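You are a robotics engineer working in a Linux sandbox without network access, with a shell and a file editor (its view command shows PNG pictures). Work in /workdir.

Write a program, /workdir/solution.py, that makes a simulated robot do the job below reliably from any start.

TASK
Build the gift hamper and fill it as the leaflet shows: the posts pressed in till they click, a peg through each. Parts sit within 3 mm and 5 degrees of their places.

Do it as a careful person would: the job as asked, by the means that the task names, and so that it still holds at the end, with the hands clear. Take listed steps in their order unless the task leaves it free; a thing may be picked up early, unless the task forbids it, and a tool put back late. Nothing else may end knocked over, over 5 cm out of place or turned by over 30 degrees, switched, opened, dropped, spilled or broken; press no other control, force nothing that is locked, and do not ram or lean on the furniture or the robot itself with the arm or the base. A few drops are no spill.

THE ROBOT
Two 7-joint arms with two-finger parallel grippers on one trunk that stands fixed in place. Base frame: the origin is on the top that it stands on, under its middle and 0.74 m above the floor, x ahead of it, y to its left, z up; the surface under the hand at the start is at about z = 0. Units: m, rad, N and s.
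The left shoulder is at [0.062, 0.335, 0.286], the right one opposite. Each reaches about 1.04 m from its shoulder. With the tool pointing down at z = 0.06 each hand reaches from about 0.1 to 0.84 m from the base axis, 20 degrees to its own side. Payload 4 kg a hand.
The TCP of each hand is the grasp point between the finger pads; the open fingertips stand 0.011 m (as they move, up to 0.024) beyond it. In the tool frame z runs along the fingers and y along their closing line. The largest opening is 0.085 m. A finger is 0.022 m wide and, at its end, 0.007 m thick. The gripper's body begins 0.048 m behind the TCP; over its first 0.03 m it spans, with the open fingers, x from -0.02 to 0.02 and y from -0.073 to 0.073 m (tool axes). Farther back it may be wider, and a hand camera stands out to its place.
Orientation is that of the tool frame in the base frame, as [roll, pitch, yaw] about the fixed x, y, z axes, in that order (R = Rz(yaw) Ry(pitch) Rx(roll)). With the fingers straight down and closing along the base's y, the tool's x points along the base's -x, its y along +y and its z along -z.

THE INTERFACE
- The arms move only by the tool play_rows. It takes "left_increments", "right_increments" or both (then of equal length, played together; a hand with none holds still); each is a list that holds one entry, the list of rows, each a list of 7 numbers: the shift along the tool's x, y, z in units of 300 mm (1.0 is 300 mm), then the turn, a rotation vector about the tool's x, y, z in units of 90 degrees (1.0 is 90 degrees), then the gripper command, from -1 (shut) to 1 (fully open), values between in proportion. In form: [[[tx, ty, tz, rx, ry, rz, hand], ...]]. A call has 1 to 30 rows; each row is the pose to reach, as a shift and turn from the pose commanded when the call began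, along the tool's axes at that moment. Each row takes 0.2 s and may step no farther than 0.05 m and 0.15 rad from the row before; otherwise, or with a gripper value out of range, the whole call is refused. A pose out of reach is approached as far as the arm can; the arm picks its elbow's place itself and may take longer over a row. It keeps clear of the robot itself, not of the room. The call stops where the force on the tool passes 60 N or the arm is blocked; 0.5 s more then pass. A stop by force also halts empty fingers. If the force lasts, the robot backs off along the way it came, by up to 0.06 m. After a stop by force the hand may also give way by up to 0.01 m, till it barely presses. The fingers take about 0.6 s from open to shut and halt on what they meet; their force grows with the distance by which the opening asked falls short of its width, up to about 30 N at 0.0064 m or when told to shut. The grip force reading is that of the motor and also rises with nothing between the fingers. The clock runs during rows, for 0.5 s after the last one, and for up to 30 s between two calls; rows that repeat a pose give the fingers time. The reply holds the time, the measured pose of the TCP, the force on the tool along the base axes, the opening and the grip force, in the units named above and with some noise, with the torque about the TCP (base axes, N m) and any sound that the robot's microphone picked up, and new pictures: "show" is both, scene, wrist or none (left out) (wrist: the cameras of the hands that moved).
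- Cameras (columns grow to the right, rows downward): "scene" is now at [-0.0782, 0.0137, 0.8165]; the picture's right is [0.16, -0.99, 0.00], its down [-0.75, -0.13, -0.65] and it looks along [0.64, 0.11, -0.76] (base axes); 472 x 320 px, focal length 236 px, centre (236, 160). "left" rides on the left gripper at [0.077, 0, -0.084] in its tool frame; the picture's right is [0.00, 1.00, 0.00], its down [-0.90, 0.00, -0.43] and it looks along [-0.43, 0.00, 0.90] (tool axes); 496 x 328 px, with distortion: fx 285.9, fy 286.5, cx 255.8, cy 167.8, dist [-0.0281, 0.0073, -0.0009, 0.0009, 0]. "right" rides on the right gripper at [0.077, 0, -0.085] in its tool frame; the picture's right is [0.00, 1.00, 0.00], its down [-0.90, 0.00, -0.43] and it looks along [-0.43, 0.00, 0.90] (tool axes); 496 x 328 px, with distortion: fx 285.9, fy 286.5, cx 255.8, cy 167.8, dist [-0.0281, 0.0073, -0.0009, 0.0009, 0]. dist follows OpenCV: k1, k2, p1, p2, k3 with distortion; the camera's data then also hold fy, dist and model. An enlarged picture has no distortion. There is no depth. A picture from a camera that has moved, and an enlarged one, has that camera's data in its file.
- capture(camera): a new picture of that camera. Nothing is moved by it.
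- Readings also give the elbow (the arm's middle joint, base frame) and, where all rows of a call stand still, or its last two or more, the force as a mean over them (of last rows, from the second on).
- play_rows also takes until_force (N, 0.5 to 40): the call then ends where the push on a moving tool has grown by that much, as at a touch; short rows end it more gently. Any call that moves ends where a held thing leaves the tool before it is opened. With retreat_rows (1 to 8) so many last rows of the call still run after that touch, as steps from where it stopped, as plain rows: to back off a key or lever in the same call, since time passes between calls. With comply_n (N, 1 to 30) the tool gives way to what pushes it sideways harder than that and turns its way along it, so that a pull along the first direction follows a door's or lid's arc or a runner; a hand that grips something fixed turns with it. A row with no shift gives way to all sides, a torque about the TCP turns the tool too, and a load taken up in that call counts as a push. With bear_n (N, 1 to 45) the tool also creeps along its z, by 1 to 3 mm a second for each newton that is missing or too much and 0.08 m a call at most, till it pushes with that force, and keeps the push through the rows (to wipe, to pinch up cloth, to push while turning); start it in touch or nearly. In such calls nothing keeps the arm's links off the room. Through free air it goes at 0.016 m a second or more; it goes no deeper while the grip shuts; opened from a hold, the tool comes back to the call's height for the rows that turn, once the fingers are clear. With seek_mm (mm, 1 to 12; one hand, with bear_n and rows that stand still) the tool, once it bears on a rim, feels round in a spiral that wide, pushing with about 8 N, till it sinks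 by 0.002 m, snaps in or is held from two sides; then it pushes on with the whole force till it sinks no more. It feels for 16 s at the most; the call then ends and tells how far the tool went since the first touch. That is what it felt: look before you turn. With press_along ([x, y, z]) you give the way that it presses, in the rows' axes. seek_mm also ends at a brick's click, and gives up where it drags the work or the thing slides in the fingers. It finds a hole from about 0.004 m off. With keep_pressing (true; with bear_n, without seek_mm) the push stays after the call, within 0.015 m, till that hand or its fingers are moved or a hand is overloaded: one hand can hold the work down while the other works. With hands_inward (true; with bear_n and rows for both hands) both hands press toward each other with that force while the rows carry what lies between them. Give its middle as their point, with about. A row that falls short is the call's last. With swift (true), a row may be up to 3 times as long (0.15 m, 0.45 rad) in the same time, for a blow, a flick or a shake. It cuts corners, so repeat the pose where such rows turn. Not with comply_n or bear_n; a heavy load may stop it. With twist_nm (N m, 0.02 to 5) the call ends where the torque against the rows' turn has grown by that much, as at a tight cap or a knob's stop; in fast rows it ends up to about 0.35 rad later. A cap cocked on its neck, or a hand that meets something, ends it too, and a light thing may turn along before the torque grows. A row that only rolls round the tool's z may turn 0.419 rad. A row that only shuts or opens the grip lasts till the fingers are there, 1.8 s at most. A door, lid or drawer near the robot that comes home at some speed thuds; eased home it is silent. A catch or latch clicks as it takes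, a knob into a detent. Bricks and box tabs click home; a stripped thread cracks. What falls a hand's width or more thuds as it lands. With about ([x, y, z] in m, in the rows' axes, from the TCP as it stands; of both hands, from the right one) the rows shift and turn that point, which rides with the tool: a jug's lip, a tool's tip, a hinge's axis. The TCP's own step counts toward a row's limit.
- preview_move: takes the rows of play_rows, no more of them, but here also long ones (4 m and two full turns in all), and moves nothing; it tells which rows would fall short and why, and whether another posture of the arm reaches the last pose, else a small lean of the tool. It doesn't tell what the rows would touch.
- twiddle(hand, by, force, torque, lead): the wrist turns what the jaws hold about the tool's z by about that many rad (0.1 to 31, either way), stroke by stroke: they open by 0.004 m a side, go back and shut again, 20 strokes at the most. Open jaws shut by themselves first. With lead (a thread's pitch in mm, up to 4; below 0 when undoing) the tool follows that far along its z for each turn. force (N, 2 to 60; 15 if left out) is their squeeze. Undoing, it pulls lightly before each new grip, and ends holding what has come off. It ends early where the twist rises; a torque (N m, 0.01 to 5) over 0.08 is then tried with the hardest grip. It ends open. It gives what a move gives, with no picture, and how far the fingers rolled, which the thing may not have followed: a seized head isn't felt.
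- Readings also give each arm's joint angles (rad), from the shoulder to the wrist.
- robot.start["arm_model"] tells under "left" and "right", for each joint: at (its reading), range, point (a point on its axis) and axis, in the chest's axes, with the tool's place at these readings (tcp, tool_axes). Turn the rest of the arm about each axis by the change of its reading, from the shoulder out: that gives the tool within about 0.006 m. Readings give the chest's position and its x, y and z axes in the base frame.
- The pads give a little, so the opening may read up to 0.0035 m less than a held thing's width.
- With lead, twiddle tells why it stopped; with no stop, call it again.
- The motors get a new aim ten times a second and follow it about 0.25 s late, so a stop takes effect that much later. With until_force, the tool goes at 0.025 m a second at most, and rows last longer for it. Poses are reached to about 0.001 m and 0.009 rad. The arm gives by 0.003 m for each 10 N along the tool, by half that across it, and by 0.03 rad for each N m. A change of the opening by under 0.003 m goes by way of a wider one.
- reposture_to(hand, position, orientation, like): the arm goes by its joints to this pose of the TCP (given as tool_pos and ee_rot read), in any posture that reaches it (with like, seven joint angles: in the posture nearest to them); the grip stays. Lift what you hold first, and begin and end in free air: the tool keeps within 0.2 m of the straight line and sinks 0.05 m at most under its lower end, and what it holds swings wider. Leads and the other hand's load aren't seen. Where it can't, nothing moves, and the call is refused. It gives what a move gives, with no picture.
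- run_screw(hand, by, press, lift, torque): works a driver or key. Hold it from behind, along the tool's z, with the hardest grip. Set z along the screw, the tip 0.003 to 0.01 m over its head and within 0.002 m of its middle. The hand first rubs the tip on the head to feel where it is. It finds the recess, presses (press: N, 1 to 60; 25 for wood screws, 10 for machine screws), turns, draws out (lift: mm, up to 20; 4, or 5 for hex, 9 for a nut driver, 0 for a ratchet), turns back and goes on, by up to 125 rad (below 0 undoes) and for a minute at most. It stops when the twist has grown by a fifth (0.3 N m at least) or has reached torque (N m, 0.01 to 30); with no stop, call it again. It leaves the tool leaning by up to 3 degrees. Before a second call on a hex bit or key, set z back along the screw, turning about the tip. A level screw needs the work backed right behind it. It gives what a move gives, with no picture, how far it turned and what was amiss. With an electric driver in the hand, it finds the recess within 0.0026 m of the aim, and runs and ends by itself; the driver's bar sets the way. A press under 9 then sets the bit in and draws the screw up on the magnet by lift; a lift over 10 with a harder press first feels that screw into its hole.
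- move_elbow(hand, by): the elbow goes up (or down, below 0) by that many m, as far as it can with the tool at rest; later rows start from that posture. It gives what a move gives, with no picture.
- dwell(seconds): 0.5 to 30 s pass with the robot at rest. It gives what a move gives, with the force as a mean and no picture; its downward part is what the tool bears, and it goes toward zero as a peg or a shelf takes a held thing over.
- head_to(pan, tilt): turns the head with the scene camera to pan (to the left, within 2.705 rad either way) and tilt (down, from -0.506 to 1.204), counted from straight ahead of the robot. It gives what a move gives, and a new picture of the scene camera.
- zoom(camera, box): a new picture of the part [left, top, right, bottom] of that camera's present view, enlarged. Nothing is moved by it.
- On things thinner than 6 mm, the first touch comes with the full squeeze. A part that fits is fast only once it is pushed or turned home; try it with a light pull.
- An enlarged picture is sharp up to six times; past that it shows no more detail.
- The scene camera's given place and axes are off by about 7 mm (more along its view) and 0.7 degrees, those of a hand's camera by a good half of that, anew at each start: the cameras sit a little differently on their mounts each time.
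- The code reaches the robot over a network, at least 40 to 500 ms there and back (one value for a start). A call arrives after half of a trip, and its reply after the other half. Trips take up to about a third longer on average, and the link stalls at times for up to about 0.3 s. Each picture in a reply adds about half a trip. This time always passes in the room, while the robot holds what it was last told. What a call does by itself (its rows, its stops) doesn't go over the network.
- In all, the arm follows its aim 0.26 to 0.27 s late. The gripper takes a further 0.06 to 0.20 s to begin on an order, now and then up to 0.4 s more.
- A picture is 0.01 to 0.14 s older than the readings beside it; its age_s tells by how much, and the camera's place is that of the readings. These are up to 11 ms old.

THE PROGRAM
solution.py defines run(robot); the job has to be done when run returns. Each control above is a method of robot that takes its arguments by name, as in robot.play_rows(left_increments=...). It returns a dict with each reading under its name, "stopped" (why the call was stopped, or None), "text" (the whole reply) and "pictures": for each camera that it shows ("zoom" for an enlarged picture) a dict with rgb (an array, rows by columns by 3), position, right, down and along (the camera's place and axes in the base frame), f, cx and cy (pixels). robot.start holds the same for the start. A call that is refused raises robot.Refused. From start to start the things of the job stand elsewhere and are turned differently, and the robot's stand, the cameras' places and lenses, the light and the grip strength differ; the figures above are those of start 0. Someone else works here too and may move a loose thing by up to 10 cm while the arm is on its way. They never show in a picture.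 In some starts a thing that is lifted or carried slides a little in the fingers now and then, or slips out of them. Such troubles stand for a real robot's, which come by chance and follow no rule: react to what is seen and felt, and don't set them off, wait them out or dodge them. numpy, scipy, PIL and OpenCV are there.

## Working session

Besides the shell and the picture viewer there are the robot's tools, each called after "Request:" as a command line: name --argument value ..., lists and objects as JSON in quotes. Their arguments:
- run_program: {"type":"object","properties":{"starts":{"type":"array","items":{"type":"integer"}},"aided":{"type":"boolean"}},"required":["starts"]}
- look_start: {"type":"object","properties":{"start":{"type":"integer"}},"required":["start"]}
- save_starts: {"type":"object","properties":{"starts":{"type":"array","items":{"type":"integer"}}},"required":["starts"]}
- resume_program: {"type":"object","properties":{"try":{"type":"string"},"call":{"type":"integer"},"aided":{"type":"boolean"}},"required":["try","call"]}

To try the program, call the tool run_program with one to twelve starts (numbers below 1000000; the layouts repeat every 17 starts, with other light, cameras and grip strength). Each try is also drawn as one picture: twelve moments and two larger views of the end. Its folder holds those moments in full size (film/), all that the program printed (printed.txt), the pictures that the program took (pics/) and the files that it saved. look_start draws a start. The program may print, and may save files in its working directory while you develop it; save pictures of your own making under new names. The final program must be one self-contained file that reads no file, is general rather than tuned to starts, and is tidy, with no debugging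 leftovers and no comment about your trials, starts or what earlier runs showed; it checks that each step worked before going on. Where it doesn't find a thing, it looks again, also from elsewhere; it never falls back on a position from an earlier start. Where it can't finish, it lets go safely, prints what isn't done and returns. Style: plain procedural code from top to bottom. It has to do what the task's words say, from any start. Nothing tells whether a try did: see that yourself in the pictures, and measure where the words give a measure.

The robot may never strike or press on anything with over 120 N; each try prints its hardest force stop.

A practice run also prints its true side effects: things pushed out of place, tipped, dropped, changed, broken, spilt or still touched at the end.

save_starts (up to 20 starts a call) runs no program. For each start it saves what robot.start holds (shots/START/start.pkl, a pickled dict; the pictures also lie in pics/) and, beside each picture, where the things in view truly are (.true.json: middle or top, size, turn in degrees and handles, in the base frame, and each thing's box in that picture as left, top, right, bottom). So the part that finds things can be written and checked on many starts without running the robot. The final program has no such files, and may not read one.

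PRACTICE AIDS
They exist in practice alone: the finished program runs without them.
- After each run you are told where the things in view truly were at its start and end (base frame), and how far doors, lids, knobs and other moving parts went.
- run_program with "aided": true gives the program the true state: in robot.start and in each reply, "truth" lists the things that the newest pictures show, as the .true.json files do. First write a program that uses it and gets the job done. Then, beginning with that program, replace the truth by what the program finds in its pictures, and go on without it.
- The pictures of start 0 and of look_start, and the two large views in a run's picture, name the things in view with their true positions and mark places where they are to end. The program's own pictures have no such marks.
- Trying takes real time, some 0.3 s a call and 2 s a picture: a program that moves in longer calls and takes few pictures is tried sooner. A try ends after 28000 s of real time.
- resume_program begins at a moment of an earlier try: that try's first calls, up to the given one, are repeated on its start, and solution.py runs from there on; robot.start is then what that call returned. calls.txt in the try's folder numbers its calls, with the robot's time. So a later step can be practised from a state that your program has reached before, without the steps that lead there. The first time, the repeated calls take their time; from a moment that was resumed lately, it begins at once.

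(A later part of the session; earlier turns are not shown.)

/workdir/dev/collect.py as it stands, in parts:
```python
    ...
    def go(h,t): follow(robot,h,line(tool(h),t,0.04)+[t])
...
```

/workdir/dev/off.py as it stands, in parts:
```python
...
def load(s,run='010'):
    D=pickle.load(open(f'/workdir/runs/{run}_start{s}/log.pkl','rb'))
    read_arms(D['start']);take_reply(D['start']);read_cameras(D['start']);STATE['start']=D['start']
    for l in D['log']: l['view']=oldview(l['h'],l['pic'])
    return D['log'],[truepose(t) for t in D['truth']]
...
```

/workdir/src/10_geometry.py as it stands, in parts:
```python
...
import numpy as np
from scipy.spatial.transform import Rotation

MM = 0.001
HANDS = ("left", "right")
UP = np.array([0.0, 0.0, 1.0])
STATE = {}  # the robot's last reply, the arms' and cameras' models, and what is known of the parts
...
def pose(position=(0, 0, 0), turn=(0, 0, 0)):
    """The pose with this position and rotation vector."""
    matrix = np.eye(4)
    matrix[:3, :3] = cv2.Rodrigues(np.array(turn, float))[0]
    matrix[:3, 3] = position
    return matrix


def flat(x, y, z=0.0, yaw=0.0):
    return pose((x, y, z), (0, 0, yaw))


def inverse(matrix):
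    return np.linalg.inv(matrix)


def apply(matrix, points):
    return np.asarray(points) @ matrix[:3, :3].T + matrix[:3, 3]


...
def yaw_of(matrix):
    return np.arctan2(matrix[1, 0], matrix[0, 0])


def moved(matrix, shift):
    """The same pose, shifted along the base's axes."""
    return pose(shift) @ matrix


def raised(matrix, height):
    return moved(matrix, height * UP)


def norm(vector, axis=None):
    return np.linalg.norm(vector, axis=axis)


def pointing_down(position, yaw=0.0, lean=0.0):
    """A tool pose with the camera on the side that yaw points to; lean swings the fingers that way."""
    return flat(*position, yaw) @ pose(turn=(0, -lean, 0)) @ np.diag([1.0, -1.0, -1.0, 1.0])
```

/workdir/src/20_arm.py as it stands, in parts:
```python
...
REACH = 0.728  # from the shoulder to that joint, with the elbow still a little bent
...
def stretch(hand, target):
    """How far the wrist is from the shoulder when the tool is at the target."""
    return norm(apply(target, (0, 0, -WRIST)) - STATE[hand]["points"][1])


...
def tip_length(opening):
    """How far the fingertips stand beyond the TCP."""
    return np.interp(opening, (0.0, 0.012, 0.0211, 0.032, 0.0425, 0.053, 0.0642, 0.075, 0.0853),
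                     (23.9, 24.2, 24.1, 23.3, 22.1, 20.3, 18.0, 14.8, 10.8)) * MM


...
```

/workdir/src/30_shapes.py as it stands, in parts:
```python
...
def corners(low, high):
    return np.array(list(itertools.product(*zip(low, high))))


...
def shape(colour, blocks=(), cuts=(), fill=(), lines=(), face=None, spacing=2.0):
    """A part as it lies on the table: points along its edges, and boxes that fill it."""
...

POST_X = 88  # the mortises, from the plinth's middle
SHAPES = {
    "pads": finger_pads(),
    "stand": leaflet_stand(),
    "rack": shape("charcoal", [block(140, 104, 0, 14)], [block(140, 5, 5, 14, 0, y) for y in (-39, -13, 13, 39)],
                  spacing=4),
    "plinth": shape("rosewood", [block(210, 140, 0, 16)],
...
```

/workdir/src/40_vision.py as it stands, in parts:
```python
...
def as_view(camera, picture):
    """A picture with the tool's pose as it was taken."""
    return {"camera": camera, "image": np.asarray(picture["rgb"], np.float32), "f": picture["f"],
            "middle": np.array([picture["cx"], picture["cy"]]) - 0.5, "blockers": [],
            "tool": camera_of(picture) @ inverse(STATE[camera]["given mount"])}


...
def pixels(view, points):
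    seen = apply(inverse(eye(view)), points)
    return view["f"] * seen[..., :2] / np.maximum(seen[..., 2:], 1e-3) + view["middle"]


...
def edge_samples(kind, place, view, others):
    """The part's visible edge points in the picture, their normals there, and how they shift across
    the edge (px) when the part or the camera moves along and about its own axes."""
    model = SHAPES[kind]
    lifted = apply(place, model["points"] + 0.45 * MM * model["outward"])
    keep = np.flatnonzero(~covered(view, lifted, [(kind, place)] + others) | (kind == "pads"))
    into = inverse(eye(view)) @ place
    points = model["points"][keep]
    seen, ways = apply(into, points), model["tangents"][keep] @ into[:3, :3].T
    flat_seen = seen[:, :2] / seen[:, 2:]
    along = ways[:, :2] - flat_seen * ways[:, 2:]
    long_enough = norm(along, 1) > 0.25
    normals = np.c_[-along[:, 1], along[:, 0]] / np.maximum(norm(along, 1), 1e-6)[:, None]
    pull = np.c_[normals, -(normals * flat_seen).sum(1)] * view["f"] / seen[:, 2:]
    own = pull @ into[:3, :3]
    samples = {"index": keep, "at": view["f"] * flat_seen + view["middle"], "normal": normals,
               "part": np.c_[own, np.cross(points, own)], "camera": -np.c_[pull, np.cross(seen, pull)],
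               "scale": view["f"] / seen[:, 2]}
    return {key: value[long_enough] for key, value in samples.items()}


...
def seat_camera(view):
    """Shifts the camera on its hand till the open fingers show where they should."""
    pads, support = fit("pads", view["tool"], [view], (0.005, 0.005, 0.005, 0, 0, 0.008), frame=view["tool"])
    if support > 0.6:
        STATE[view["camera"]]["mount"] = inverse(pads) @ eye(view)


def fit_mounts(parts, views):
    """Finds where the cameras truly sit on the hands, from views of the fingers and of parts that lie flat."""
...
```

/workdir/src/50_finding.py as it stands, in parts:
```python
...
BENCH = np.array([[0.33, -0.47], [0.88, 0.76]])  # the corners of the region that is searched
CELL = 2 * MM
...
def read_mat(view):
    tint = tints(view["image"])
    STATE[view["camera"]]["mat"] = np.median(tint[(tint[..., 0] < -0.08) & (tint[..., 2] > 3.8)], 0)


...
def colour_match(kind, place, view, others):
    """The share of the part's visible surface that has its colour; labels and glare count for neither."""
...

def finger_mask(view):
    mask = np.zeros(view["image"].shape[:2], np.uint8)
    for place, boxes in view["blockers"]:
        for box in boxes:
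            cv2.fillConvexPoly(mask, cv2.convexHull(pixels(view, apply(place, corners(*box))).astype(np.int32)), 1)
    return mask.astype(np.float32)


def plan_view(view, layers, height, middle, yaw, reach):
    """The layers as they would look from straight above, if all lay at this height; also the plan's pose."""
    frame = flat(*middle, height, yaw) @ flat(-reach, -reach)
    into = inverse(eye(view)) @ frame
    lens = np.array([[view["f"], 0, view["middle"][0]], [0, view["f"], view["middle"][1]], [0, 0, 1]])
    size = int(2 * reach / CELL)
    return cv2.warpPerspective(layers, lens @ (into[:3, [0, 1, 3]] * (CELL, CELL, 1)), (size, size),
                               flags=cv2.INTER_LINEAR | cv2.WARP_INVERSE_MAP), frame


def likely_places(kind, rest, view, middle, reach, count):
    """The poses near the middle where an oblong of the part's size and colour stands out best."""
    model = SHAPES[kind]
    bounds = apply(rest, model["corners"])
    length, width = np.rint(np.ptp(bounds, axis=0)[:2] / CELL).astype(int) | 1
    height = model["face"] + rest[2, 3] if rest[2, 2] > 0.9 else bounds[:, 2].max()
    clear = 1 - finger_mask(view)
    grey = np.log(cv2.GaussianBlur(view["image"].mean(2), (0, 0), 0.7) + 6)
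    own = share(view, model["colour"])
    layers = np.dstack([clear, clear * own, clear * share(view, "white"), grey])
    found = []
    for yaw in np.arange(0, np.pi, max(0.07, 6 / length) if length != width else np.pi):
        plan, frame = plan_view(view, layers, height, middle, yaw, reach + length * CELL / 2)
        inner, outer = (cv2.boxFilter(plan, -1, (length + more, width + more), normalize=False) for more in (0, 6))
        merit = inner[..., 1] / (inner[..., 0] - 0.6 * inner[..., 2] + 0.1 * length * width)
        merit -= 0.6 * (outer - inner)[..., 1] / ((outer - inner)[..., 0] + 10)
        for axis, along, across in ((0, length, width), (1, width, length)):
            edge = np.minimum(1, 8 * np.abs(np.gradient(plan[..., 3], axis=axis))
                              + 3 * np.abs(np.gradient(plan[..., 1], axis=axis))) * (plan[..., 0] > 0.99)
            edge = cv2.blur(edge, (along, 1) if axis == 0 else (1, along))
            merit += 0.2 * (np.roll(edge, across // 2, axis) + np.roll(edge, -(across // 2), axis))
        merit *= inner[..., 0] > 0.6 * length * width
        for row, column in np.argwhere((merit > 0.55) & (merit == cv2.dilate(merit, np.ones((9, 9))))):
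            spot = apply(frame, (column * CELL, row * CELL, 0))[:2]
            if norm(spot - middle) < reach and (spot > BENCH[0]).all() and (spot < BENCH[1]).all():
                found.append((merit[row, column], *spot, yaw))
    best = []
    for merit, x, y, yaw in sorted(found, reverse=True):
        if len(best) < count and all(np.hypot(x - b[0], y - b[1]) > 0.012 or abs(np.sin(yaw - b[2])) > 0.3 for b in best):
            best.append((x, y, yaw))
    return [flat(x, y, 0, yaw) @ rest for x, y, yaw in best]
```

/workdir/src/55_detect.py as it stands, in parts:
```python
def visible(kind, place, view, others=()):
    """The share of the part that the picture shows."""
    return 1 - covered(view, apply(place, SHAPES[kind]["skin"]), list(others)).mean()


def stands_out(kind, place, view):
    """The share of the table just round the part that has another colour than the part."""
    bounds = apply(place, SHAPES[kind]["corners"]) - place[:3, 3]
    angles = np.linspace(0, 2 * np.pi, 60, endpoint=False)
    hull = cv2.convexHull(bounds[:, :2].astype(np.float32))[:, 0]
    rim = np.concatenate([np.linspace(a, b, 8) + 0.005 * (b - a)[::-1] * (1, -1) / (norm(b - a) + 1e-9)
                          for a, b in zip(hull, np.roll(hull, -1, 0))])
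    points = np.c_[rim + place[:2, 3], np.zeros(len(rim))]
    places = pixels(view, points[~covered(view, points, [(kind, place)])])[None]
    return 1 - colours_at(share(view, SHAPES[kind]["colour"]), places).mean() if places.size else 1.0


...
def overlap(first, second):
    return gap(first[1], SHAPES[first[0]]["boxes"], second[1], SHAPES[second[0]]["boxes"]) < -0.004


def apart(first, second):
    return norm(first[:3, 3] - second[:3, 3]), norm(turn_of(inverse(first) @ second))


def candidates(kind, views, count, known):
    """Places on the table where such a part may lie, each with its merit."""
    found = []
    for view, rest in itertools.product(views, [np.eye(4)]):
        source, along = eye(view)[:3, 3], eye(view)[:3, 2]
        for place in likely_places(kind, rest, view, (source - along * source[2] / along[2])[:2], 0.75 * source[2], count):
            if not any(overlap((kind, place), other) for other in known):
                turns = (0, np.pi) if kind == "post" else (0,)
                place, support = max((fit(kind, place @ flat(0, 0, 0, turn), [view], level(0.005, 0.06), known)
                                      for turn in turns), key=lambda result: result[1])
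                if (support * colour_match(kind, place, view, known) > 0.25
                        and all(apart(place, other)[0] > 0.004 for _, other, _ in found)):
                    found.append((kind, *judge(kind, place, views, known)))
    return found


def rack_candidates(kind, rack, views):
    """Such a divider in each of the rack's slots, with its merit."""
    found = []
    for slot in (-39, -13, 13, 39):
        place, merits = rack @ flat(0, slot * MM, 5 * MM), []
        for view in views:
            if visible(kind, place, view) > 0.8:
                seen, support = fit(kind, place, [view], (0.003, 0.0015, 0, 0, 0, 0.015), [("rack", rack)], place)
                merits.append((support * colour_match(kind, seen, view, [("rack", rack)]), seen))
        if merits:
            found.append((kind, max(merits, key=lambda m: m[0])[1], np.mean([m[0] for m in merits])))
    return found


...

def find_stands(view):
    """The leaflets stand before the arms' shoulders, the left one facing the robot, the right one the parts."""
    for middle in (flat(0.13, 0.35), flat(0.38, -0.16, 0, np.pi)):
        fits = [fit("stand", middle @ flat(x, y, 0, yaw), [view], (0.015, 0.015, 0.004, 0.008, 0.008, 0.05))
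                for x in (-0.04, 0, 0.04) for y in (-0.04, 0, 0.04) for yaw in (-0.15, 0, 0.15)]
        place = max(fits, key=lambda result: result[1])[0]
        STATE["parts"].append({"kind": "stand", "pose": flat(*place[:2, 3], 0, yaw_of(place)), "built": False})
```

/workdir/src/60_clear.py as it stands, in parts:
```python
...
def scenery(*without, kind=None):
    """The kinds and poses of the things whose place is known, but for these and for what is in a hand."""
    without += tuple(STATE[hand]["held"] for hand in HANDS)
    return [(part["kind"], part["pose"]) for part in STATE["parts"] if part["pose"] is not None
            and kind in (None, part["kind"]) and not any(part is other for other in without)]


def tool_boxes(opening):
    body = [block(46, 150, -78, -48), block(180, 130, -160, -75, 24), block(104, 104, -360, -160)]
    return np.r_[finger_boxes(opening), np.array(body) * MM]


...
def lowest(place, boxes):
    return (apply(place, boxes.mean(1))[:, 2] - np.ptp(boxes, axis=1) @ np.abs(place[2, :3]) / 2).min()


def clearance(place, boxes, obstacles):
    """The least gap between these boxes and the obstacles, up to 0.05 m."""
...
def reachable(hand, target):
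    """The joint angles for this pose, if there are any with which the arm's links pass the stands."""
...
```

View /workdir/pics/a.png

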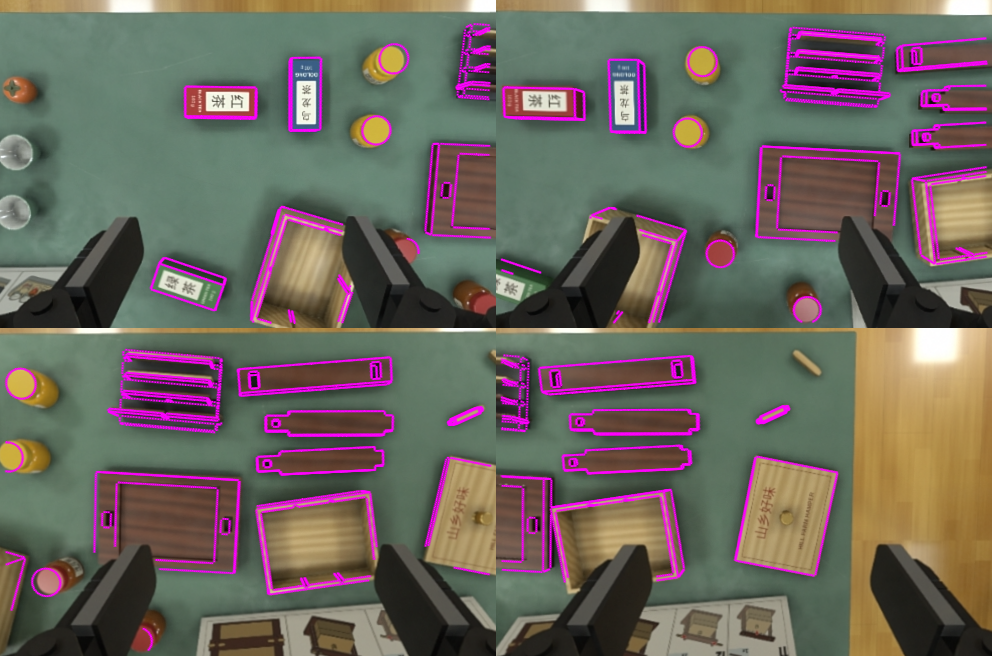

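```bash
cd /workdir && python3 - <<'E'
p='/workdir/src/50_finding.py';s=open(p).read()
i=s.index('def finger_mask');j=s.index('def plan_view')
s=s[:i]+'''def unexplained(view, known):
    """The pixels that show neither the fingers nor a known thing."""
    mask = np.ones(view["image"].shape[:2], np.uint8)
    for place, boxes in view["blockers"] + [(place, SHAPES[kind]["boxes"]) for kind, place in known if kind != "stand"]:
        for box in boxes:
            cv2.fillConvexPoly(mask, cv2.convexHull(pixels(view, apply(place, corners(*box))).astype(np.int32)), 0)
    return mask.astype(np.float32)


'''+s[j:]
s=s.replace('def likely_places(kind, rest, view, middle, reach, count):\n    """The poses near the middle where an oblong of the part\'s size and colour stands out best."""\n    model = SHAPES[kind]\n',
'def likely_places(kind, rest, view, known, count):\n    """The poses on the table where an oblong of the part\'s size and colour stands out best."""\n    model, source, along = SHAPES[kind], eye(view)[:3, 3], eye(view)[:3, 2]\n    middle, reach = (source - along * source[2] / min(along[2], -0.5))[:2], 0.85 * source[2]\n')
s=s.replace("clear = 1 - finger_mask(view)","clear = unexplained(view, known)")
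s=s.replace("plan_view(view, layers, height, middle, yaw, reach + length * CELL / 2)","plan_view(view, layers, height, middle, yaw, reach)")
s=s.replace("if norm(spot - middle) < reach and (spot > BENCH[0]).all()","if (spot > BENCH[0]).all()")
open(p,'w').write(s)
p='/workdir/src/55_detect.py';s=open(p).read()
s=s.replace("    angles = np.linspace(0, 2 * np.pi, 60, endpoint=False)\n","")
s=s.replace('''        source, along = eye(view)[:3, 3], eye(view)[:3, 2]
        for place in likely_places(kind, rest, view, (source - along * source[2] / along[2])[:2], 0.75 * source[2], count):
''','''        for place in likely_places(kind, rest, view, known, count):
''')
i=s.index('def rack_candidates');j=s.index('def find_stands')
s=s[:i]+'''def in_slot(kind, place, views):
    """The pose and merit of such a divider in this slot of the rack."""
    fits = []
    for view in views:
        if visible(kind, place, view) > 0.8:
            seen, support = fit(kind, place, [view], (0.003, 0.0015, 0, 0, 0, 0.015), scenery(kind="rack"), place)
            fits.append((seen, support * colour_match(kind, seen, view, scenery(kind="rack"))))
    return (max(fits, key=lambda result: result[1])[0], np.mean([merit for _, merit in fits])) if fits else (place, 0)


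def missing_parts():
    return [part for part in STATE["parts"] if part["pose"] is None]


def detect_dividers(views):
    """Shares the missing dividers out among the rack's slots."""
    missing = [part for part in missing_parts() if "divider" in part["kind"]]
    for _, rack in scenery(kind="rack") if missing else ():
        slots = [rack @ flat(0, y * MM, 5 * MM) for y in SLOTS]
        slots = [slot for slot in slots if all(
            apart(slot, place)[0] > 0.013 for kind, place in scenery() if "divider" in kind)]
        fits = [[in_slot(part["kind"], slot, views) for slot in slots] for part in missing]
        for row, column in zip(*linear_sum_assignment([[-merit for _, merit in row] for row in fits])):
            if fits[row][column][1] > 0.25:
                missing[row]["pose"] = fits[row][column][0]


def detect(views, kinds):
    """Gives the missing parts of these kinds the best places that do not overlap a known thing."""
    wanted = [part["kind"] for part in missing_parts() if part["kind"] in kinds]
    found = [candidate for kind in sorted(set(wanted))
             for candidate in candidates(kind, views, 2 + wanted.count(kind), scenery())]
    for kind, place, merit in sorted(found, key=lambda candidate: -candidate[2]):
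        missing = [part for part in missing_parts() if part["kind"] == kind]
        if missing and merit > (0.2 if kind == "rack" else 0.3) and not any(
                overlap((kind, place), other) or apart(place, other[1])[0] < 0.004 for other in scenery()):
            missing[0]["pose"] = place


'''+s[j:]
open(p,'w').write(s)
p='/workdir/src/10_geometry.py';s=open(p).read()
s=s.replace("from scipy.spatial","from scipy.optimize import linear_sum_assignment\nfrom scipy.spatial")
open(p,'w').write(s)
p='/workdir/src/30_shapes.py';s=open(p).read()
s=s.replace("POST_X = 88  # the mortises, from the plinth's middle\n","POST_X = 88  # the mortises, from the plinth's middle\nSLOTS = (-39, -13, 13, 39)  # the rack's slots, from its middle\n")
s=s.replace("for y in (-39, -13, 13, 39)],\n                  spacing=4)","for y in SLOTS], spacing=4)")
open(p,'w').write(s)
E
cat > src/65_plan.py <<'E'


# ---------------------------------------------------------------- choosing a grasp

HOVER = 0.06  # the hand comes and goes straight over this height
LEANS = (0, 0.12, -0.12, 0.25, -0.25, 0.45, -0.45)


def grasps(spots, width, spares, leans=LEANS, yaws=(0, np.pi), strain=4.0, best_lean=0.0):
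    """Grasps in a part's frame. A spot is where the fingertips reach to (mm), with what it costs;
    the fingers close across each yaw, lean along it, and come open by each spare width."""
    found = []
    for (x, y, z, cost), yaw, lean, spare in itertools.product(spots, yaws, leans, spares):
        tips = pointing_down(np.array([x, y, z + 11 * abs(np.sin(lean))]) * MM, yaw, lean)
        found.append({"pose": tips @ pose((0, 0, -tip_length(width * MM))), "width": width * MM,
                      "opening": (width + spare) * MM,
                      "cost": cost + strain * abs(lean - best_lean) + 0.5 * (spare < spares[0])})
    return found


def tray_grasps(height):
    return (grasps([(0, y, height - 20, 0) for y in (-59, 59)], 6, (20, 8), LEANS[:5])
            + grasps([(x, 0, height - 20, 1.5) for x in (-77, 77)], 6, (20, 8), LEANS[:5], (np.pi / 2, -np.pi / 2)))


def post_grasps():
    spots = [(x, 0, 1.2, abs(x - 20) / 40) for x in (-20, 0, 20, 42)]
    leans = (0.8, 0.65, 0.95, 0.5, 1.05, 0.35, 0, -0.35, -0.5)
    face_up = (grasps(spots, 34, (12, 5), leans, (np.pi,), 2.0, 0.8) + grasps(spots, 34, (12, 5), LEANS, (0,), 1.0, 3.0)
               + grasps([(80, 0, 1.2, 2.5)], 22, (12, 5), leans, (np.pi,), 2.0, 0.8))
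    return face_up + [{**grasp, "pose": POST_OVER @ grasp["pose"]} for grasp in face_up]


POST_OVER = pose((0, 0, 12 * MM), (np.pi, 0, 0))
HALF_TURNS = [np.eye(4), flat(0, 0, 0, np.pi)]
JAR_TURNS = [flat(0, 0, 0, yaw) for yaw in np.arange(0, 2 * np.pi, np.pi / 8)]
BAR_GRASPS = grasps([(0, 0, 15.5, 0), (-15, 0, 15.5, 1), (15, 0, 15.5, 1)], 43, (14, 5), LEANS[:5], strain=8)
JAR_GRASPS = grasps([(0, 0, 32, 0)], 40, (14, 5), LEANS[:5], (np.pi / 2, -np.pi / 2), 8)
GRASPS = {
    "deep tray": tray_grasps(59),
    "shallow tray": tray_grasps(41),
    "long divider": grasps([(x, 0, 15, abs(x) / 20) for x in (0, -20, 20)], 4, (9,)),
    "short divider": grasps([(x, 0, 15, 0) for x in (-17, 17)], 4, (9,)),
    "plain divider": grasps([(x, 0, 11, abs(x) / 20) for x in (0, -20, 20)], 4, (9,)),
    "dark jar": JAR_GRASPS,
    "pale jar": JAR_GRASPS,
    "red bar": BAR_GRASPS,
    "green bar": BAR_GRASPS,
    "blue bar": BAR_GRASPS,
    "lid": grasps([(0, 0, 14, 0)], 18, (14,), LEANS[:5], np.arange(4) * np.pi / 2),
    "post": post_grasps(),
    "rail": grasps([(x, 0, 2, abs(x) / 30) for x in (0, -20, 20, -45, 45)], 34, (12, 5)),
    "peg": grasps([(x, 0, 1.2, 0) for x in (-20, 20)], 9, (12, 5)),
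}


def turns_of(kind):
    """The ways to turn a part that leave it as it was."""
    return JAR_TURNS if "jar" in kind else [np.eye(4), POST_OVER] if kind == "post" else HALF_TURNS


def effort(hand, target, opening, obstacles):
    """What it costs to bring the tool down to this pose; infinite where that cannot be done."""
    boxes, top = tool_boxes(opening), raised(target, HOVER)
    longest = max(stretch(hand, target), stretch(hand, top))
    if longest > REACH or lowest(target, boxes) < 0.5 * MM:
        return np.inf
    least = min(clearance(raised(target, height), boxes, obstacles) for height in (0, 0.01, 0.03, HOVER))
    if least < 0.2 * MM:
        return np.inf
    postures = [reachable(hand, place) for place in (target, top)]
    if any(angles is None for angles in postures):
        return np.inf
    return 400 * max(0, 0.003 - least) + 40 * max(0, longest - 0.7) + max(0, abs(postures[0][6]) - 2.2)


def swayed(grasp, sway):
    """The grasp with the hand swung sideways about the lower fingertip."""
    tips = pose((0, np.sign(sway) * grasp["opening"] / 2, tip_length(grasp["width"])))
    return grasp["pose"] @ tips @ pose(turn=(sway, 0, 0)) @ inverse(tips)


def best_pick(hand, kind, place, grasp, others, sways):
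    """The cheapest way to take a part with this grasp: its cost, the part's turn and the hand's pose on it."""
    best = np.inf, None, None
    for sway, turn in itertools.product(sways, turns_of(kind)):
        if 15 * abs(sway) < best[0]:
            aim = swayed(grasp, sway)
            cost = 15 * abs(sway) + effort(hand, place @ turn @ aim, grasp["opening"], others + [(kind, place)])
            best = min(best, (cost, turn, aim), key=lambda option: option[0])
    return best


def put_cost(hand, kind, goals, grasp, others):
    """The cost of bringing a part, so held, to each of these poses in turn, and of letting go at the last."""
    return max(effort(hand, goal @ grasp["pose"], grasp["width"] + RELEASE, others) for goal in goals)


def best_plan(kind, place, goals, others, sways=(0,), limit=np.inf):
    """The cheapest hand and grasp that take a part from its place to the goals, or None."""
    best = None
    for grasp, hand in itertools.product(sorted(GRASPS[kind], key=lambda grasp: grasp["cost"]), HANDS):
        cost = grasp["cost"]
        if cost < limit:
            cost += put_cost(hand, kind, goals, grasp, others)
        if cost < limit:
            pick, turn, aim = best_pick(hand, kind, place, grasp, others, sways)
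            if cost + pick < limit:
                limit = cost + pick
                best = {**grasp, "hand": hand, "turn": turn, "aim": aim, "cost": limit}
    return best


def free_spots(kind, place, others):
    """Poses on the table with room round them, the nearest first."""
    spots = [flat(x, y, 0, yaw) for x in (0.5, 0.57, 0.64, 0.71) for y in np.arange(-0.3, 0.6, 0.06)
             for yaw in np.arange(0, 2 * np.pi if kind == "post" else 1 if "jar" in kind else np.pi, np.pi / 2)]
    spots = [spot for spot in spots if clearance(spot, SHAPES[kind]["boxes"], others) > 0.03]
    return sorted(spots, key=lambda spot: apart(spot, place)[0] + 2 * abs(spot[0, 3] - 0.57))


def best_detour(kind, place, goals, others, limit):
    """A spot on the table from which the part goes to its goals better, and the plan that brings it there."""
    best, sways = (None, None), (0, 0.08, -0.08, 0.16, -0.16, 0.24, -0.24)
    takers = [(grasp["cost"] + cost, hand, grasp, turn, aim) for grasp in GRASPS[kind] for hand in HANDS
              for cost, turn, aim in [best_pick(hand, kind, place, grasp, others, sways)] if cost < limit]
    givers = [(grasp["cost"] + put_cost(hand, kind, goals, grasp, others), hand, grasp)
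              for grasp in GRASPS[kind] for hand in HANDS]
    takers, givers = (sorted(options, key=lambda option: option[0])[:12] for options in (takers, givers))
    for spot in free_spots(kind, place, others):
        if not takers or takers[0][0] / 2 + givers[0][0] + 0.2 > limit:
            break
        second = min(cost + best_pick(hand, kind, spot, grasp, others, (0,))[0] if cost < limit else np.inf
                     for cost, hand, grasp in givers)
        for (cost, hand, grasp, turn, aim), spin in itertools.product(takers, turns_of(kind)):
            if cost / 2 + second < limit:
                cost = (cost + put_cost(hand, kind, [spot @ spin], grasp, others)) / 2 + second
                if cost < limit:
                    limit, best = cost, (spot @ spin, {**grasp, "hand": hand, "turn": turn, "aim": aim, "cost": cost})
    return best
E
cat > src/68_steps.py <<'E'


# ---------------------------------------------------------------- the leaflet

RELEASE = 0.004  # the fingers open by this much to let go
RECESS, DEEP_RIM, SHALLOW_RIM, LID_TOP, SHOULDER = 11, 70, 106, 112.5, 156  # heights in the hamper


def step(kind, mate, x, y, z, way, turn=np.eye(4), drop=0.0, along=-UP):
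    """A part, what it goes into, its seat in the plinth's frame, how far it slides to get there and
    along what, and how far above the seat it has to be let go."""
    return {"kind": kind, "mate": mate, "seat": flat(x * MM, y * MM, z * MM) @ turn, "way": way * MM,
            "drop": drop * MM, "along": np.array(along, float)}


ACROSS = flat(0, 0, 0, np.pi / 2)
UPRIGHT = pose((6 * MM, 0, 93 * MM), (0, -np.pi / 2, 0))
STEPS = [
    step("deep tray", "plinth", 0, 0, RECESS, 5),
    step("long divider", "deep tray", 0, 0, RECESS + 10, 49),
    step("short divider", "deep tray", 0, 0, RECESS + 10, 49, ACROSS),
    step("pale jar", "deep tray", -37, 29, RECESS + 10, 49),
    step("dark jar", "deep tray", 37, 29, RECESS + 10, 49),
    step("dark jar", "deep tray", -37, -29, RECESS + 10, 49),
    step("pale jar", "deep tray", 37, -29, RECESS + 10, 49),
    step("shallow tray", "deep tray", 0, 0, DEEP_RIM - 5, 5),
    step("plain divider", "shallow tray", -25.3, 0, DEEP_RIM + 5, 31, ACROSS),
    step("plain divider", "shallow tray", 25.3, 0, DEEP_RIM + 5, 31, ACROSS),
    step("red bar", "shallow tray", -50.7, 0, DEEP_RIM + 5, 31, ACROSS, drop=16.5),
    step("green bar", "shallow tray", 0, 0, DEEP_RIM + 5, 31, ACROSS, drop=10.5),
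    step("blue bar", "shallow tray", 50.7, 0, DEEP_RIM + 5, 31, ACROSS, drop=16.5),
    step("lid", "shallow tray", 0, 0, SHALLOW_RIM - 5, 5),
    step("post", "plinth", -POST_X, 0, 4, 12, UPRIGHT),
    step("post", "plinth", POST_X, 0, 4, 12, UPRIGHT),
    step("rail", "post", 0, 0, SHOULDER, 34),
    step("peg", "post", -POST_X, 0, SHOULDER + 14, 31, along=(1, 0, 0)),
    step("peg", "post", POST_X, 0, SHOULDER + 14, 31, along=(-1, 0, 0)),
]
E
cat > dev/t5.py <<'E'
exec(open('dev/off.py').read())
KINDS=['plinth','rack']+[s['kind'] for s in STEPS]
BIG=('plinth','deep tray','shallow tray','lid','rack','rail','post','red bar','green bar','blue bar')
for s in map(int,sys.argv[1:]):
    L,T=load(s);V=[l['view'] for l in L[:4]];t0=time.time();print('start',s)
    STATE['parts']=[dict(kind=k,pose=None,built=False) for k in KINDS]
    for v in V[:2]: read_mat(v);seat_camera(v)
    detect(V,BIG)
    P=[p for p in STATE['parts'] if p['pose'] is not None]
    for p,q in zip(P,fit_mounts([(p['kind'],p['pose']) for p in P],V)): p['pose']=q
    detect(V,('dark jar','pale jar','peg'));detect_dividers(V)
    for p in STATE['parts']:
        if p['pose'] is None: print('  MISSING',p['kind']);continue
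        d=[norm((p['pose']-q)[:2,3]) for k,q in T if k==p['kind']]
        if d and min(d)>.003: print('  off',p['kind'],p['pose'][:2,3].round(3),round(min(d),3))
    find_stands(as_view('scene',STATE['start']['pictures']['scene']))
    print('  time',round(time.time()-t0))
    pickle.dump(STATE,open(f'dev/state{s}.pkl','wb'))
E
export OMP_NUM_THREADS=1 OPENBLAS_NUM_THREADS=1; (python3 dev/t5.py 0 1 2 4 7 > /tmp/o1 2>&1 & python3 dev/t5.py 8 9 11 13 14 > /tmp/o2 2>&1; wait); cat /tmp/o1 /tmp/o2 | tr '\n' ' '
```

```text
start 0   off peg [ 0.764 -0.243] 0.066   time 21 start 1   off peg [ 0.778 -0.26 ] 0.05   time 22 start 2   off peg [ 0.714 -0.359] 0.004   time 22 start 4   time 24 start 7   off peg [ 0.785 -0.365] 0.085   time 23 start 8   off peg [ 0.698 -0.242] 0.083   time 21 start 9   off peg [ 0.709 -0.309] 0.086   time 23 start 11   off peg [ 0.76  -0.366] 0.065   time 22 start 13   time 24 start 14   off peg [ 0.714 -0.366] 0.038   time 24 
```

```bash
cd /workdir && cat > dev/t9.py <<'E'
exec(open('dev/off.py').read())
def desc(pl,place):
    t=place@pl['turn']@pl['aim'];g=pl['pose']
    return f"{pl['hand'][0]}{pl['cost']:.1f}/t{np.degrees(np.arccos(-t[2,2])):.0f}"
for s in map(int,sys.argv[1:]):
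    STATE.update(pickle.load(open(f'dev/state{s}.pkl','rb')));t0=time.time();print('start',s,end=': ')
    pl=[p for p in STATE['parts'] if p['kind']=='plinth'][0]
    if np.cos(yaw_of(pl['pose'])-2.36)<0: pl['pose']=pl['pose']@HALF_TURNS[1]
    for st in STEPS:
        k=st['kind'];seat=raised(pl['pose']@st['seat'],st['drop']);al=pl['pose'][:3,:3]@st['along']
        goals=[moved(seat,-al*d) for d in (st['way'],st['way']/2,0)] if k=='peg' else [seat]
        part=min([p for p in STATE['parts'] if p['kind']==k and not p['built']],key=lambda p:p['pose'][0,3])
        oth=scenery(part)
        plan=best_plan(k,part['pose'],goals,oth,(0,.04,-.04,.08,-.08) if 'divider' in k else (0,))
        txt=desc(plan,part['pose']) if plan else 'NONE'
        if (plan is None or plan['cost']>2) and 'divider' not in k:
            spot,first=best_detour(k,part['pose'],goals,oth,plan['cost']-1 if plan else 20)
            if first:
                txt+='>'+desc(first,part['pose']);plan=best_plan(k,spot,goals,oth);txt+='+'+desc(plan,spot)
        print(k[:5],txt,end='; ',flush=True)
        part['pose']=pl['pose']@st['seat'];part['built']=True
    print('time',round(time.time()-t0))
E
export OMP_NUM_THREADS=1 OPENBLAS_NUM_THREADS=1; (python3 dev/t9.py 0 1 2 4 7 > /tmp/o1 2>&1 & python3 dev/t9.py 8 9 11 13 14 > /tmp/o2 2>&1; wait); cat /tmp/o1 /tmp/o2
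```

```text
start 0: deep  l0.0/t0; long  l0.0/t0; short l0.0/t0; pale  l0.8/t0; dark  l0.8/t0; dark  l1.8/t7; pale  l1.3/t0; shall l0.0/t0; plain l0.5/t0; plain l1.2/t7; red b l0.5/t0; green l0.5/t0; blue  l0.5/t0; lid r0.0/t0; post r0.9/t29; post l0.0/t46; rail NONE>l1.8/t26+l0.0/t0; peg r0.7/t0; peg NONE>r0.8/t0+l0.8/t7; time 8
start 1: deep  l0.0/t0; long  l0.0/t0; short l0.0/t0; pale  l0.8/t0; /workdir/dev/t9.py:4: RuntimeWarning: invalid value encountered in arccos
  return f"{pl['hand'][0]}{pl['cost']:.1f}/t{np.degrees(np.arccos(-t[2,2])):.0f}"
dark  l0.8/tnan; dark  l1.2/t0; pale  l0.8/t0; shall l0.0/t0; plain l0.5/t0; plain l1.4/t0; red b l1.2/t0; green l0.5/t0; blue  l0.5/t0; lid r0.0/t0; post r1.6/t0; post l0.0/t46; rail r2.7/t26>r1.4/t26+r0.0/t0; peg r0.7/t0; peg NONE>r1.3/t0+l0.8/t7; time 8
start 2: deep  l0.0/t0; long  l0.0/t0; short l0.0/t0; pale  l0.8/t0; dark  NONE; dark  l0.8/t0; pale  l1.8/t7; shall l0.0/t0; plain l1.1/t0; plain l2.2/t14; red b l1.4/t0; green l0.5/t0; blue  l0.5/t0; lid r0.5/t0; post r0.9/t20; post l3.4/t37>l0.6/t46+l0.0/t46; rail NONE>r1.7/t26+l0.0/t0; peg r0.7/t0; peg NONE>r0.8/t0+l0.8/t7; time 30
start 4: deep  l0.0/t0; long  l0.0/t0; short l0.3/t0; pale  l0.8/t0; dark  l0.8/t0; dark  l1.4/t0; pale  l0.8/t0; shall l0.0/t0; plain l2.0/t7; plain l3.4/t8; red b l0.5/t0; green l1.9/t7; blue  l0.5/t0; lid r0.0/t0; post NONE>l1.2/t29+l0.6/t46; post NONE>l1.2/t46+l1.2/t60; rail r1.5/t14; peg NONE>r0.9/t0+l0.9/t0; peg NONE; time 23
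start 7: deep  l0.0/t0; long  l0.0/t0; short l0.0/t0; pale  l0.8/t0; dark  l0.8/t0; dark  l2.5/t7; pale  l1.2/t0; shall l0.0/t0; plain l0.5/t0; plain l0.5/t0; red b l0.9/t0; green l0.5/t0; blue  l0.5/t0; lid r0.0/t0; post r0.9/t20; post l0.0/t46; rail NONE>r1.2/t5+l0.0/t0; peg r0.7/t0; peg NONE>r1.0/t7+l0.8/t7; time 9
start 8: deep  l0.0/t0; /workdir/dev/t9.py:4: RuntimeWarning: invalid value encountered in arccos
  return f"{pl['hand'][0]}{pl['cost']:.1f}/t{np.degrees(np.arccos(-t[2,2])):.0f}"
long  l0.0/tnan; short l0.0/t0; pale  l0.8/t0; dark  l0.8/t0; dark  l1.3/t0; pale  l0.8/t0; shall l0.0/t0; plain l1.4/t0; plain l2.8/t5; red b l0.5/t0; green l0.5/t0; blue  l0.6/t0; lid r0.0/t0; post r1.0/t20; post l0.0/t46; rail r2.7/t26>r1.4/t15+r0.1/t0; peg r0.7/t0; peg NONE>r0.8/t0+l0.8/t7; time 8
start 9: deep  l0.0/t0; long  l0.0/t0; short l0.6/t0; pale  l0.8/t0; dark  l2.8/t14; dark  l0.8/t0; pale  l0.8/t0; shall l0.0/t0; plain l2.6/t7; plain l4.0/t15; red b l0.5/t0; green l0.5/t0; blue  l0.5/t0; lid r0.5/t7; post r1.1/t20; post l0.0/t46; rail r2.7/t26>r1.3/t15+l0.0/t0; peg r0.7/t0; peg NONE>r1.0/t7+l0.8/t7; time 19
start 11: deep  l0.0/t0; long  l0.0/t0; short l0.4/t0; pale  l0.8/t0; dark  l0.8/t0; dark  l1.6/t0; pale  l2.2/t7; shall l0.0/t0; plain l2.1/t7; plain l3.5/t8; red b l0.5/t0; green l0.5/t0; blue  l0.5/t0; lid r0.5/t7; post r1.0/t20; post l1.1/t20; rail NONE>r1.6/t9+l0.0/t0; peg r0.7/t0; peg NONE>r0.8/t0+l0.8/t7; time 10
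start 13: deep  l0.0/t0; long  l0.0/t0; short l0.0/t0; pale  l0.8/t0; dark  l0.8/t0; dark  l2.8/t14; pale  l1.8/t7; shall r0.0/t0; plain l1.0/t7; plain l1.7/t14; red b l0.5/t0; green l0.5/t0; blue  l0.5/t0; lid r0.0/t0; post r0.7/t29; post l0.0/t46; rail r1.6/t7; peg r0.7/t0; peg NONE>r1.4/t14+l0.8/t7; time 5
start 14: deep  l0.0/t0; long  l0.0/t0; short l0.0/t0; pale  l0.8/t0; dark  NONE; dark  l2.5/t7; pale  l1.8/t7; shall l0.0/t0; plain l0.6/t0; plain l1.5/t7; red b l0.5/t0; green l0.5/t0; blue  l0.5/t0; lid r0.0/t0; post NONE>l0.9/t29+l0.6/t46; post NONE>l1.8/t46+l1.2/t60; rail r3.5/t26>r1.6/t26+l0.0/t0; peg NONE>r0.8/t0+l0.8/t0; peg r1.4/t7; time 24
```

```bash
cd /workdir && cat > dev/t10.py <<'E'
exec(open('dev/off.py').read())
for s in (2,14):
    STATE.update(pickle.load(open(f'dev/state{s}.pkl','rb')))
    for p in STATE['parts']:
        if 'jar' in p['kind'] or p['kind'] in('plinth','stand','rack'): print(p['kind'],p['pose'][:3,3].round(3),round(yaw_of(p['pose']),2),end='; ')
    part=min([p for p in STATE['parts'] if p['kind']=='dark jar'],key=lambda p:p['pose'][0,3])
    g=JAR_GRASPS[0];print()
    for t in JAR_TURNS[::2]:
        T=part['pose']@t@g['pose']
        print(round(yaw_of(T),1),reachable('left',T) is not None,[(k,round(clearance(T,tool_boxes(g['opening']),[(k,p)])*1000,1)) for k,p in scenery() if clearance(T,tool_boxes(g['opening']),[(k,p)])<.003])
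E
python3 dev/t10.py
```

```text
plinth [0.565 0.115 0.   ] 1.53; rack [0.724 0.154 0.   ] 1.63; pale jar [ 0.776  0.294 -0.   ] 0.0; dark jar [ 0.446  0.073 -0.   ] 0.0; dark jar [ 0.688  0.293 -0.   ] 0.0; pale jar [ 0.589  0.39  -0.   ] -0.0; stand [0.09 0.31 0.  ] -0.15; stand [ 0.42 -0.12  0.  ] 2.99; 
1.6 True [('stand', np.float64(-33.5))]
2.4 False [('stand', np.float64(-45.8))]
-3.1 True [('stand', np.float64(-45.7))]
-2.4 True [('stand', np.float64(-46.3))]
-1.6 True [('stand', np.float64(-33.5))]
-0.8 True [('stand', np.float64(-24.5))]
0.0 True [('stand', np.float64(-19.1))]
0.8 True [('stand', np.float64(-23.4))]
plinth [0.511 0.139 0.   ] 3.09; rack [0.693 0.096 0.   ] 1.58; pale jar [0.745 0.558 0.   ] -0.0; dark jar [ 0.799  0.277 -0.   ] -0.0; dark jar [ 0.605  0.339 -0.   ] 0.0; pale jar [ 0.708  0.248 -0.   ] -0.0; stand [0.09 0.31 0.  ] -0.15; stand [ 0.42 -0.12  0.  ] 2.99; 
1.6 True []
2.4 True []
-3.1 False []
-2.4 True []
-1.6 True []
-0.8 True []
0.0 True []
0.8 True []
```

```bash
cd /workdir && python3 - <<'E'
p='/workdir/src/40_vision.py';s=open(p).read()
s=s.replace('| (kind == "pads"))','| (kind in ("pads", "stand")))')
open(p,'w').write(s)
E
cat > dev/t10.py <<'E'
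exec(open('dev/off.py').read())
for s in range(17):
    st=pickle.load(open(f'shots/{s}/start.pkl','rb'))
    if s in (0,1,2,4,7,8,9,11,13,14):
        STATE.update(pickle.load(open(f'dev/state{s}.pkl','rb')))
    keep=[p for p in STATE['parts'] if p['kind']!='stand'];STATE['parts']=keep
    find_stands(as_view('scene',st['pictures']['scene']))
    print(s,[apply(p,[(.15,-.213,.262),(.15,.213,.262)])[:,:2].round(2).tolist() for k,p in scenery(kind='stand')])
    if s in (0,1,2,4,7,8,9,11,13,14): pickle.dump(STATE,open(f'dev/state{s}.pkl','wb'))
E
export OMP_NUM_THREADS=1 OPENBLAS_NUM_THREADS=1; python3 dev/t10.py; sed -i 's/np.arccos(-t\[2,2\])/np.arccos(min(1,-t[2,2]))/' dev/t9.py; (python3 dev/t9.py 0 2 4 > /tmp/o1 2>&1 & python3 dev/t9.py 9 11 14 > /tmp/o2 2>&1; wait); cat /tmp/o1 /tmp/o2
```

```text
0 [[[0.28, 0.14], [0.28, 0.57]], [[0.22, 0.06], [0.22, -0.37]]]
1 [[[0.27, 0.14], [0.26, 0.57]], [[0.21, 0.09], [0.22, -0.33]]]
2 [[[0.26, 0.14], [0.26, 0.57]], [[0.15, 0.06], [0.25, -0.35]]]
3 [[[0.27, 0.13], [0.26, 0.56]], [[0.15, 0.06], [0.22, -0.36]]]
4 [[[0.27, 0.13], [0.27, 0.56]], [[0.25, 0.08], [0.19, -0.34]]]
5 [[[0.27, 0.14], [0.28, 0.56]], [[0.18, 0.05], [0.24, -0.37]]]
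6 [[[0.28, 0.14], [0.27, 0.56]], [[0.2, 0.08], [0.26, -0.34]]]
7 [[[0.26, 0.13], [0.26, 0.56]], [[0.19, 0.11], [0.21, -0.32]]]
8 [[[0.27, 0.13], [0.28, 0.56]], [[0.18, 0.03], [0.28, -0.38]]]
9 [[[0.28, 0.16], [0.28, 0.58]], [[0.26, 0.1], [0.29, -0.32]]]
10 [[[0.27, 0.13], [0.27, 0.56]], [[0.17, 0.1], [0.22, -0.32]]]
11 [[[0.29, 0.13], [0.29, 0.56]], [[0.21, 0.01], [0.25, -0.41]]]
12 [[[0.27, 0.13], [0.28, 0.56]], [[0.18, 0.07], [0.29, -0.34]]]
13 [[[0.26, 0.15], [0.26, 0.57]], [[0.17, 0.03], [0.25, -0.39]]]
14 [[[0.28, 0.12], [0.28, 0.55]], [[0.25, 0.0], [0.26, -0.42]]]
15 [[[0.27, 0.13], [0.28, 0.55]], [[0.25, 0.11], [0.26, -0.31]]]
16 [[[0.28, 0.13], [0.28, 0.55]], [[0.27, 0.08], [0.26, -0.35]]]
start 0: deep  l0.0/t0; long  l0.0/t0; short l0.0/t0; pale  l0.8/t0; dark  l0.8/t0; dark  l1.8/t7; pale  l1.3/t0; shall l0.0/t0; plain l0.5/t0; plain l1.2/t7; red b l0.5/t0; green l0.5/t0; blue  l0.5/t0; lid r0.0/t0; post r0.9/t29; post l0.0/t46; rail NONE>l1.8/t26+l0.0/t0; peg r0.7/t0; peg NONE>r0.8/t0+l0.8/t7; time 8
start 2: deep  l0.0/t0; long  l0.0/t0; short l0.0/t0; pale  l0.8/t0; dark  l0.8/t0; dark  l0.8/t0; pale  l1.8/t7; shall l0.0/t0; plain l1.1/t0; plain l2.2/t14; red b l1.4/t0; green l0.5/t0; blue  l0.5/t0; lid r0.5/t0; post r0.9/t20; post l1.7/t37; rail r4.4/t26>r1.7/t26+l0.0/t0; peg r0.7/t0; peg NONE>r0.8/t0+l0.8/t7; time 9
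start 4: deep  l0.0/t0; long  l0.0/t0; short l0.3/t0; pale  l0.8/t0; dark  l0.8/t0; dark  l1.4/t0; pale  l0.8/t0; shall l0.0/t0; plain l2.0/t7; plain l3.4/t8; red b l0.5/t0; green l1.9/t7; blue  l0.5/t0; lid r0.0/t0; post NONE>l1.2/t29+l0.6/t46; post NONE>l1.2/t46+l1.2/t60; rail r1.5/t14; peg NONE>r0.9/t0+l0.9/t0; peg r0.7/t0; time 20
start 9: deep  l0.0/t0; long  l0.0/t0; short l0.6/t0; pale  l0.8/t0; dark  l1.8/t7; dark  l0.8/t0; pale  l0.8/t0; shall l0.0/t0; plain l2.6/t7; plain l4.0/t15; red b l0.5/t0; green l0.5/t0; blue  l0.5/t0; lid r0.5/t7; post r1.1/t20; post l0.0/t46; rail r2.7/t26>r1.3/t15+l0.0/t0; peg r0.7/t0; peg NONE>r1.0/t7+l0.8/t7; time 9
start 11: deep  l0.0/t0; long  l0.0/t0; short l0.4/t0; pale  l0.8/t0; dark  l0.8/t0; dark  l1.6/t0; pale  l2.2/t7; shall l0.0/t0; plain l2.1/t7; plain l3.5/t8; red b l0.5/t0; green l0.5/t0; blue  l0.5/t0; lid r0.5/t7; post r1.0/t20; post l1.1/t20; rail NONE>r1.6/t9+l0.0/t0; peg r0.7/t0; peg NONE>r0.8/t0+l0.8/t7; time 10
start 14: deep  l0.0/t0; long  l0.0/t0; short l0.0/t0; pale  l0.8/t0; dark  l0.8/t0; dark  l2.5/t7; pale  l1.8/t7; shall l0.0/t0; plain l0.6/t0; plain l1.5/t7; red b l0.5/t0; green l0.5/t0; blue  l0.5/t0; lid r0.0/t0; post NONE>l0.9/t29+l0.6/t46; post NONE>l1.5/t46+l1.2/t60; rail r3.5/t26>r1.6/t26+l0.0/t0; peg NONE>r0.8/t0+l0.8/t0; peg r0.7/t0; time 21
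```

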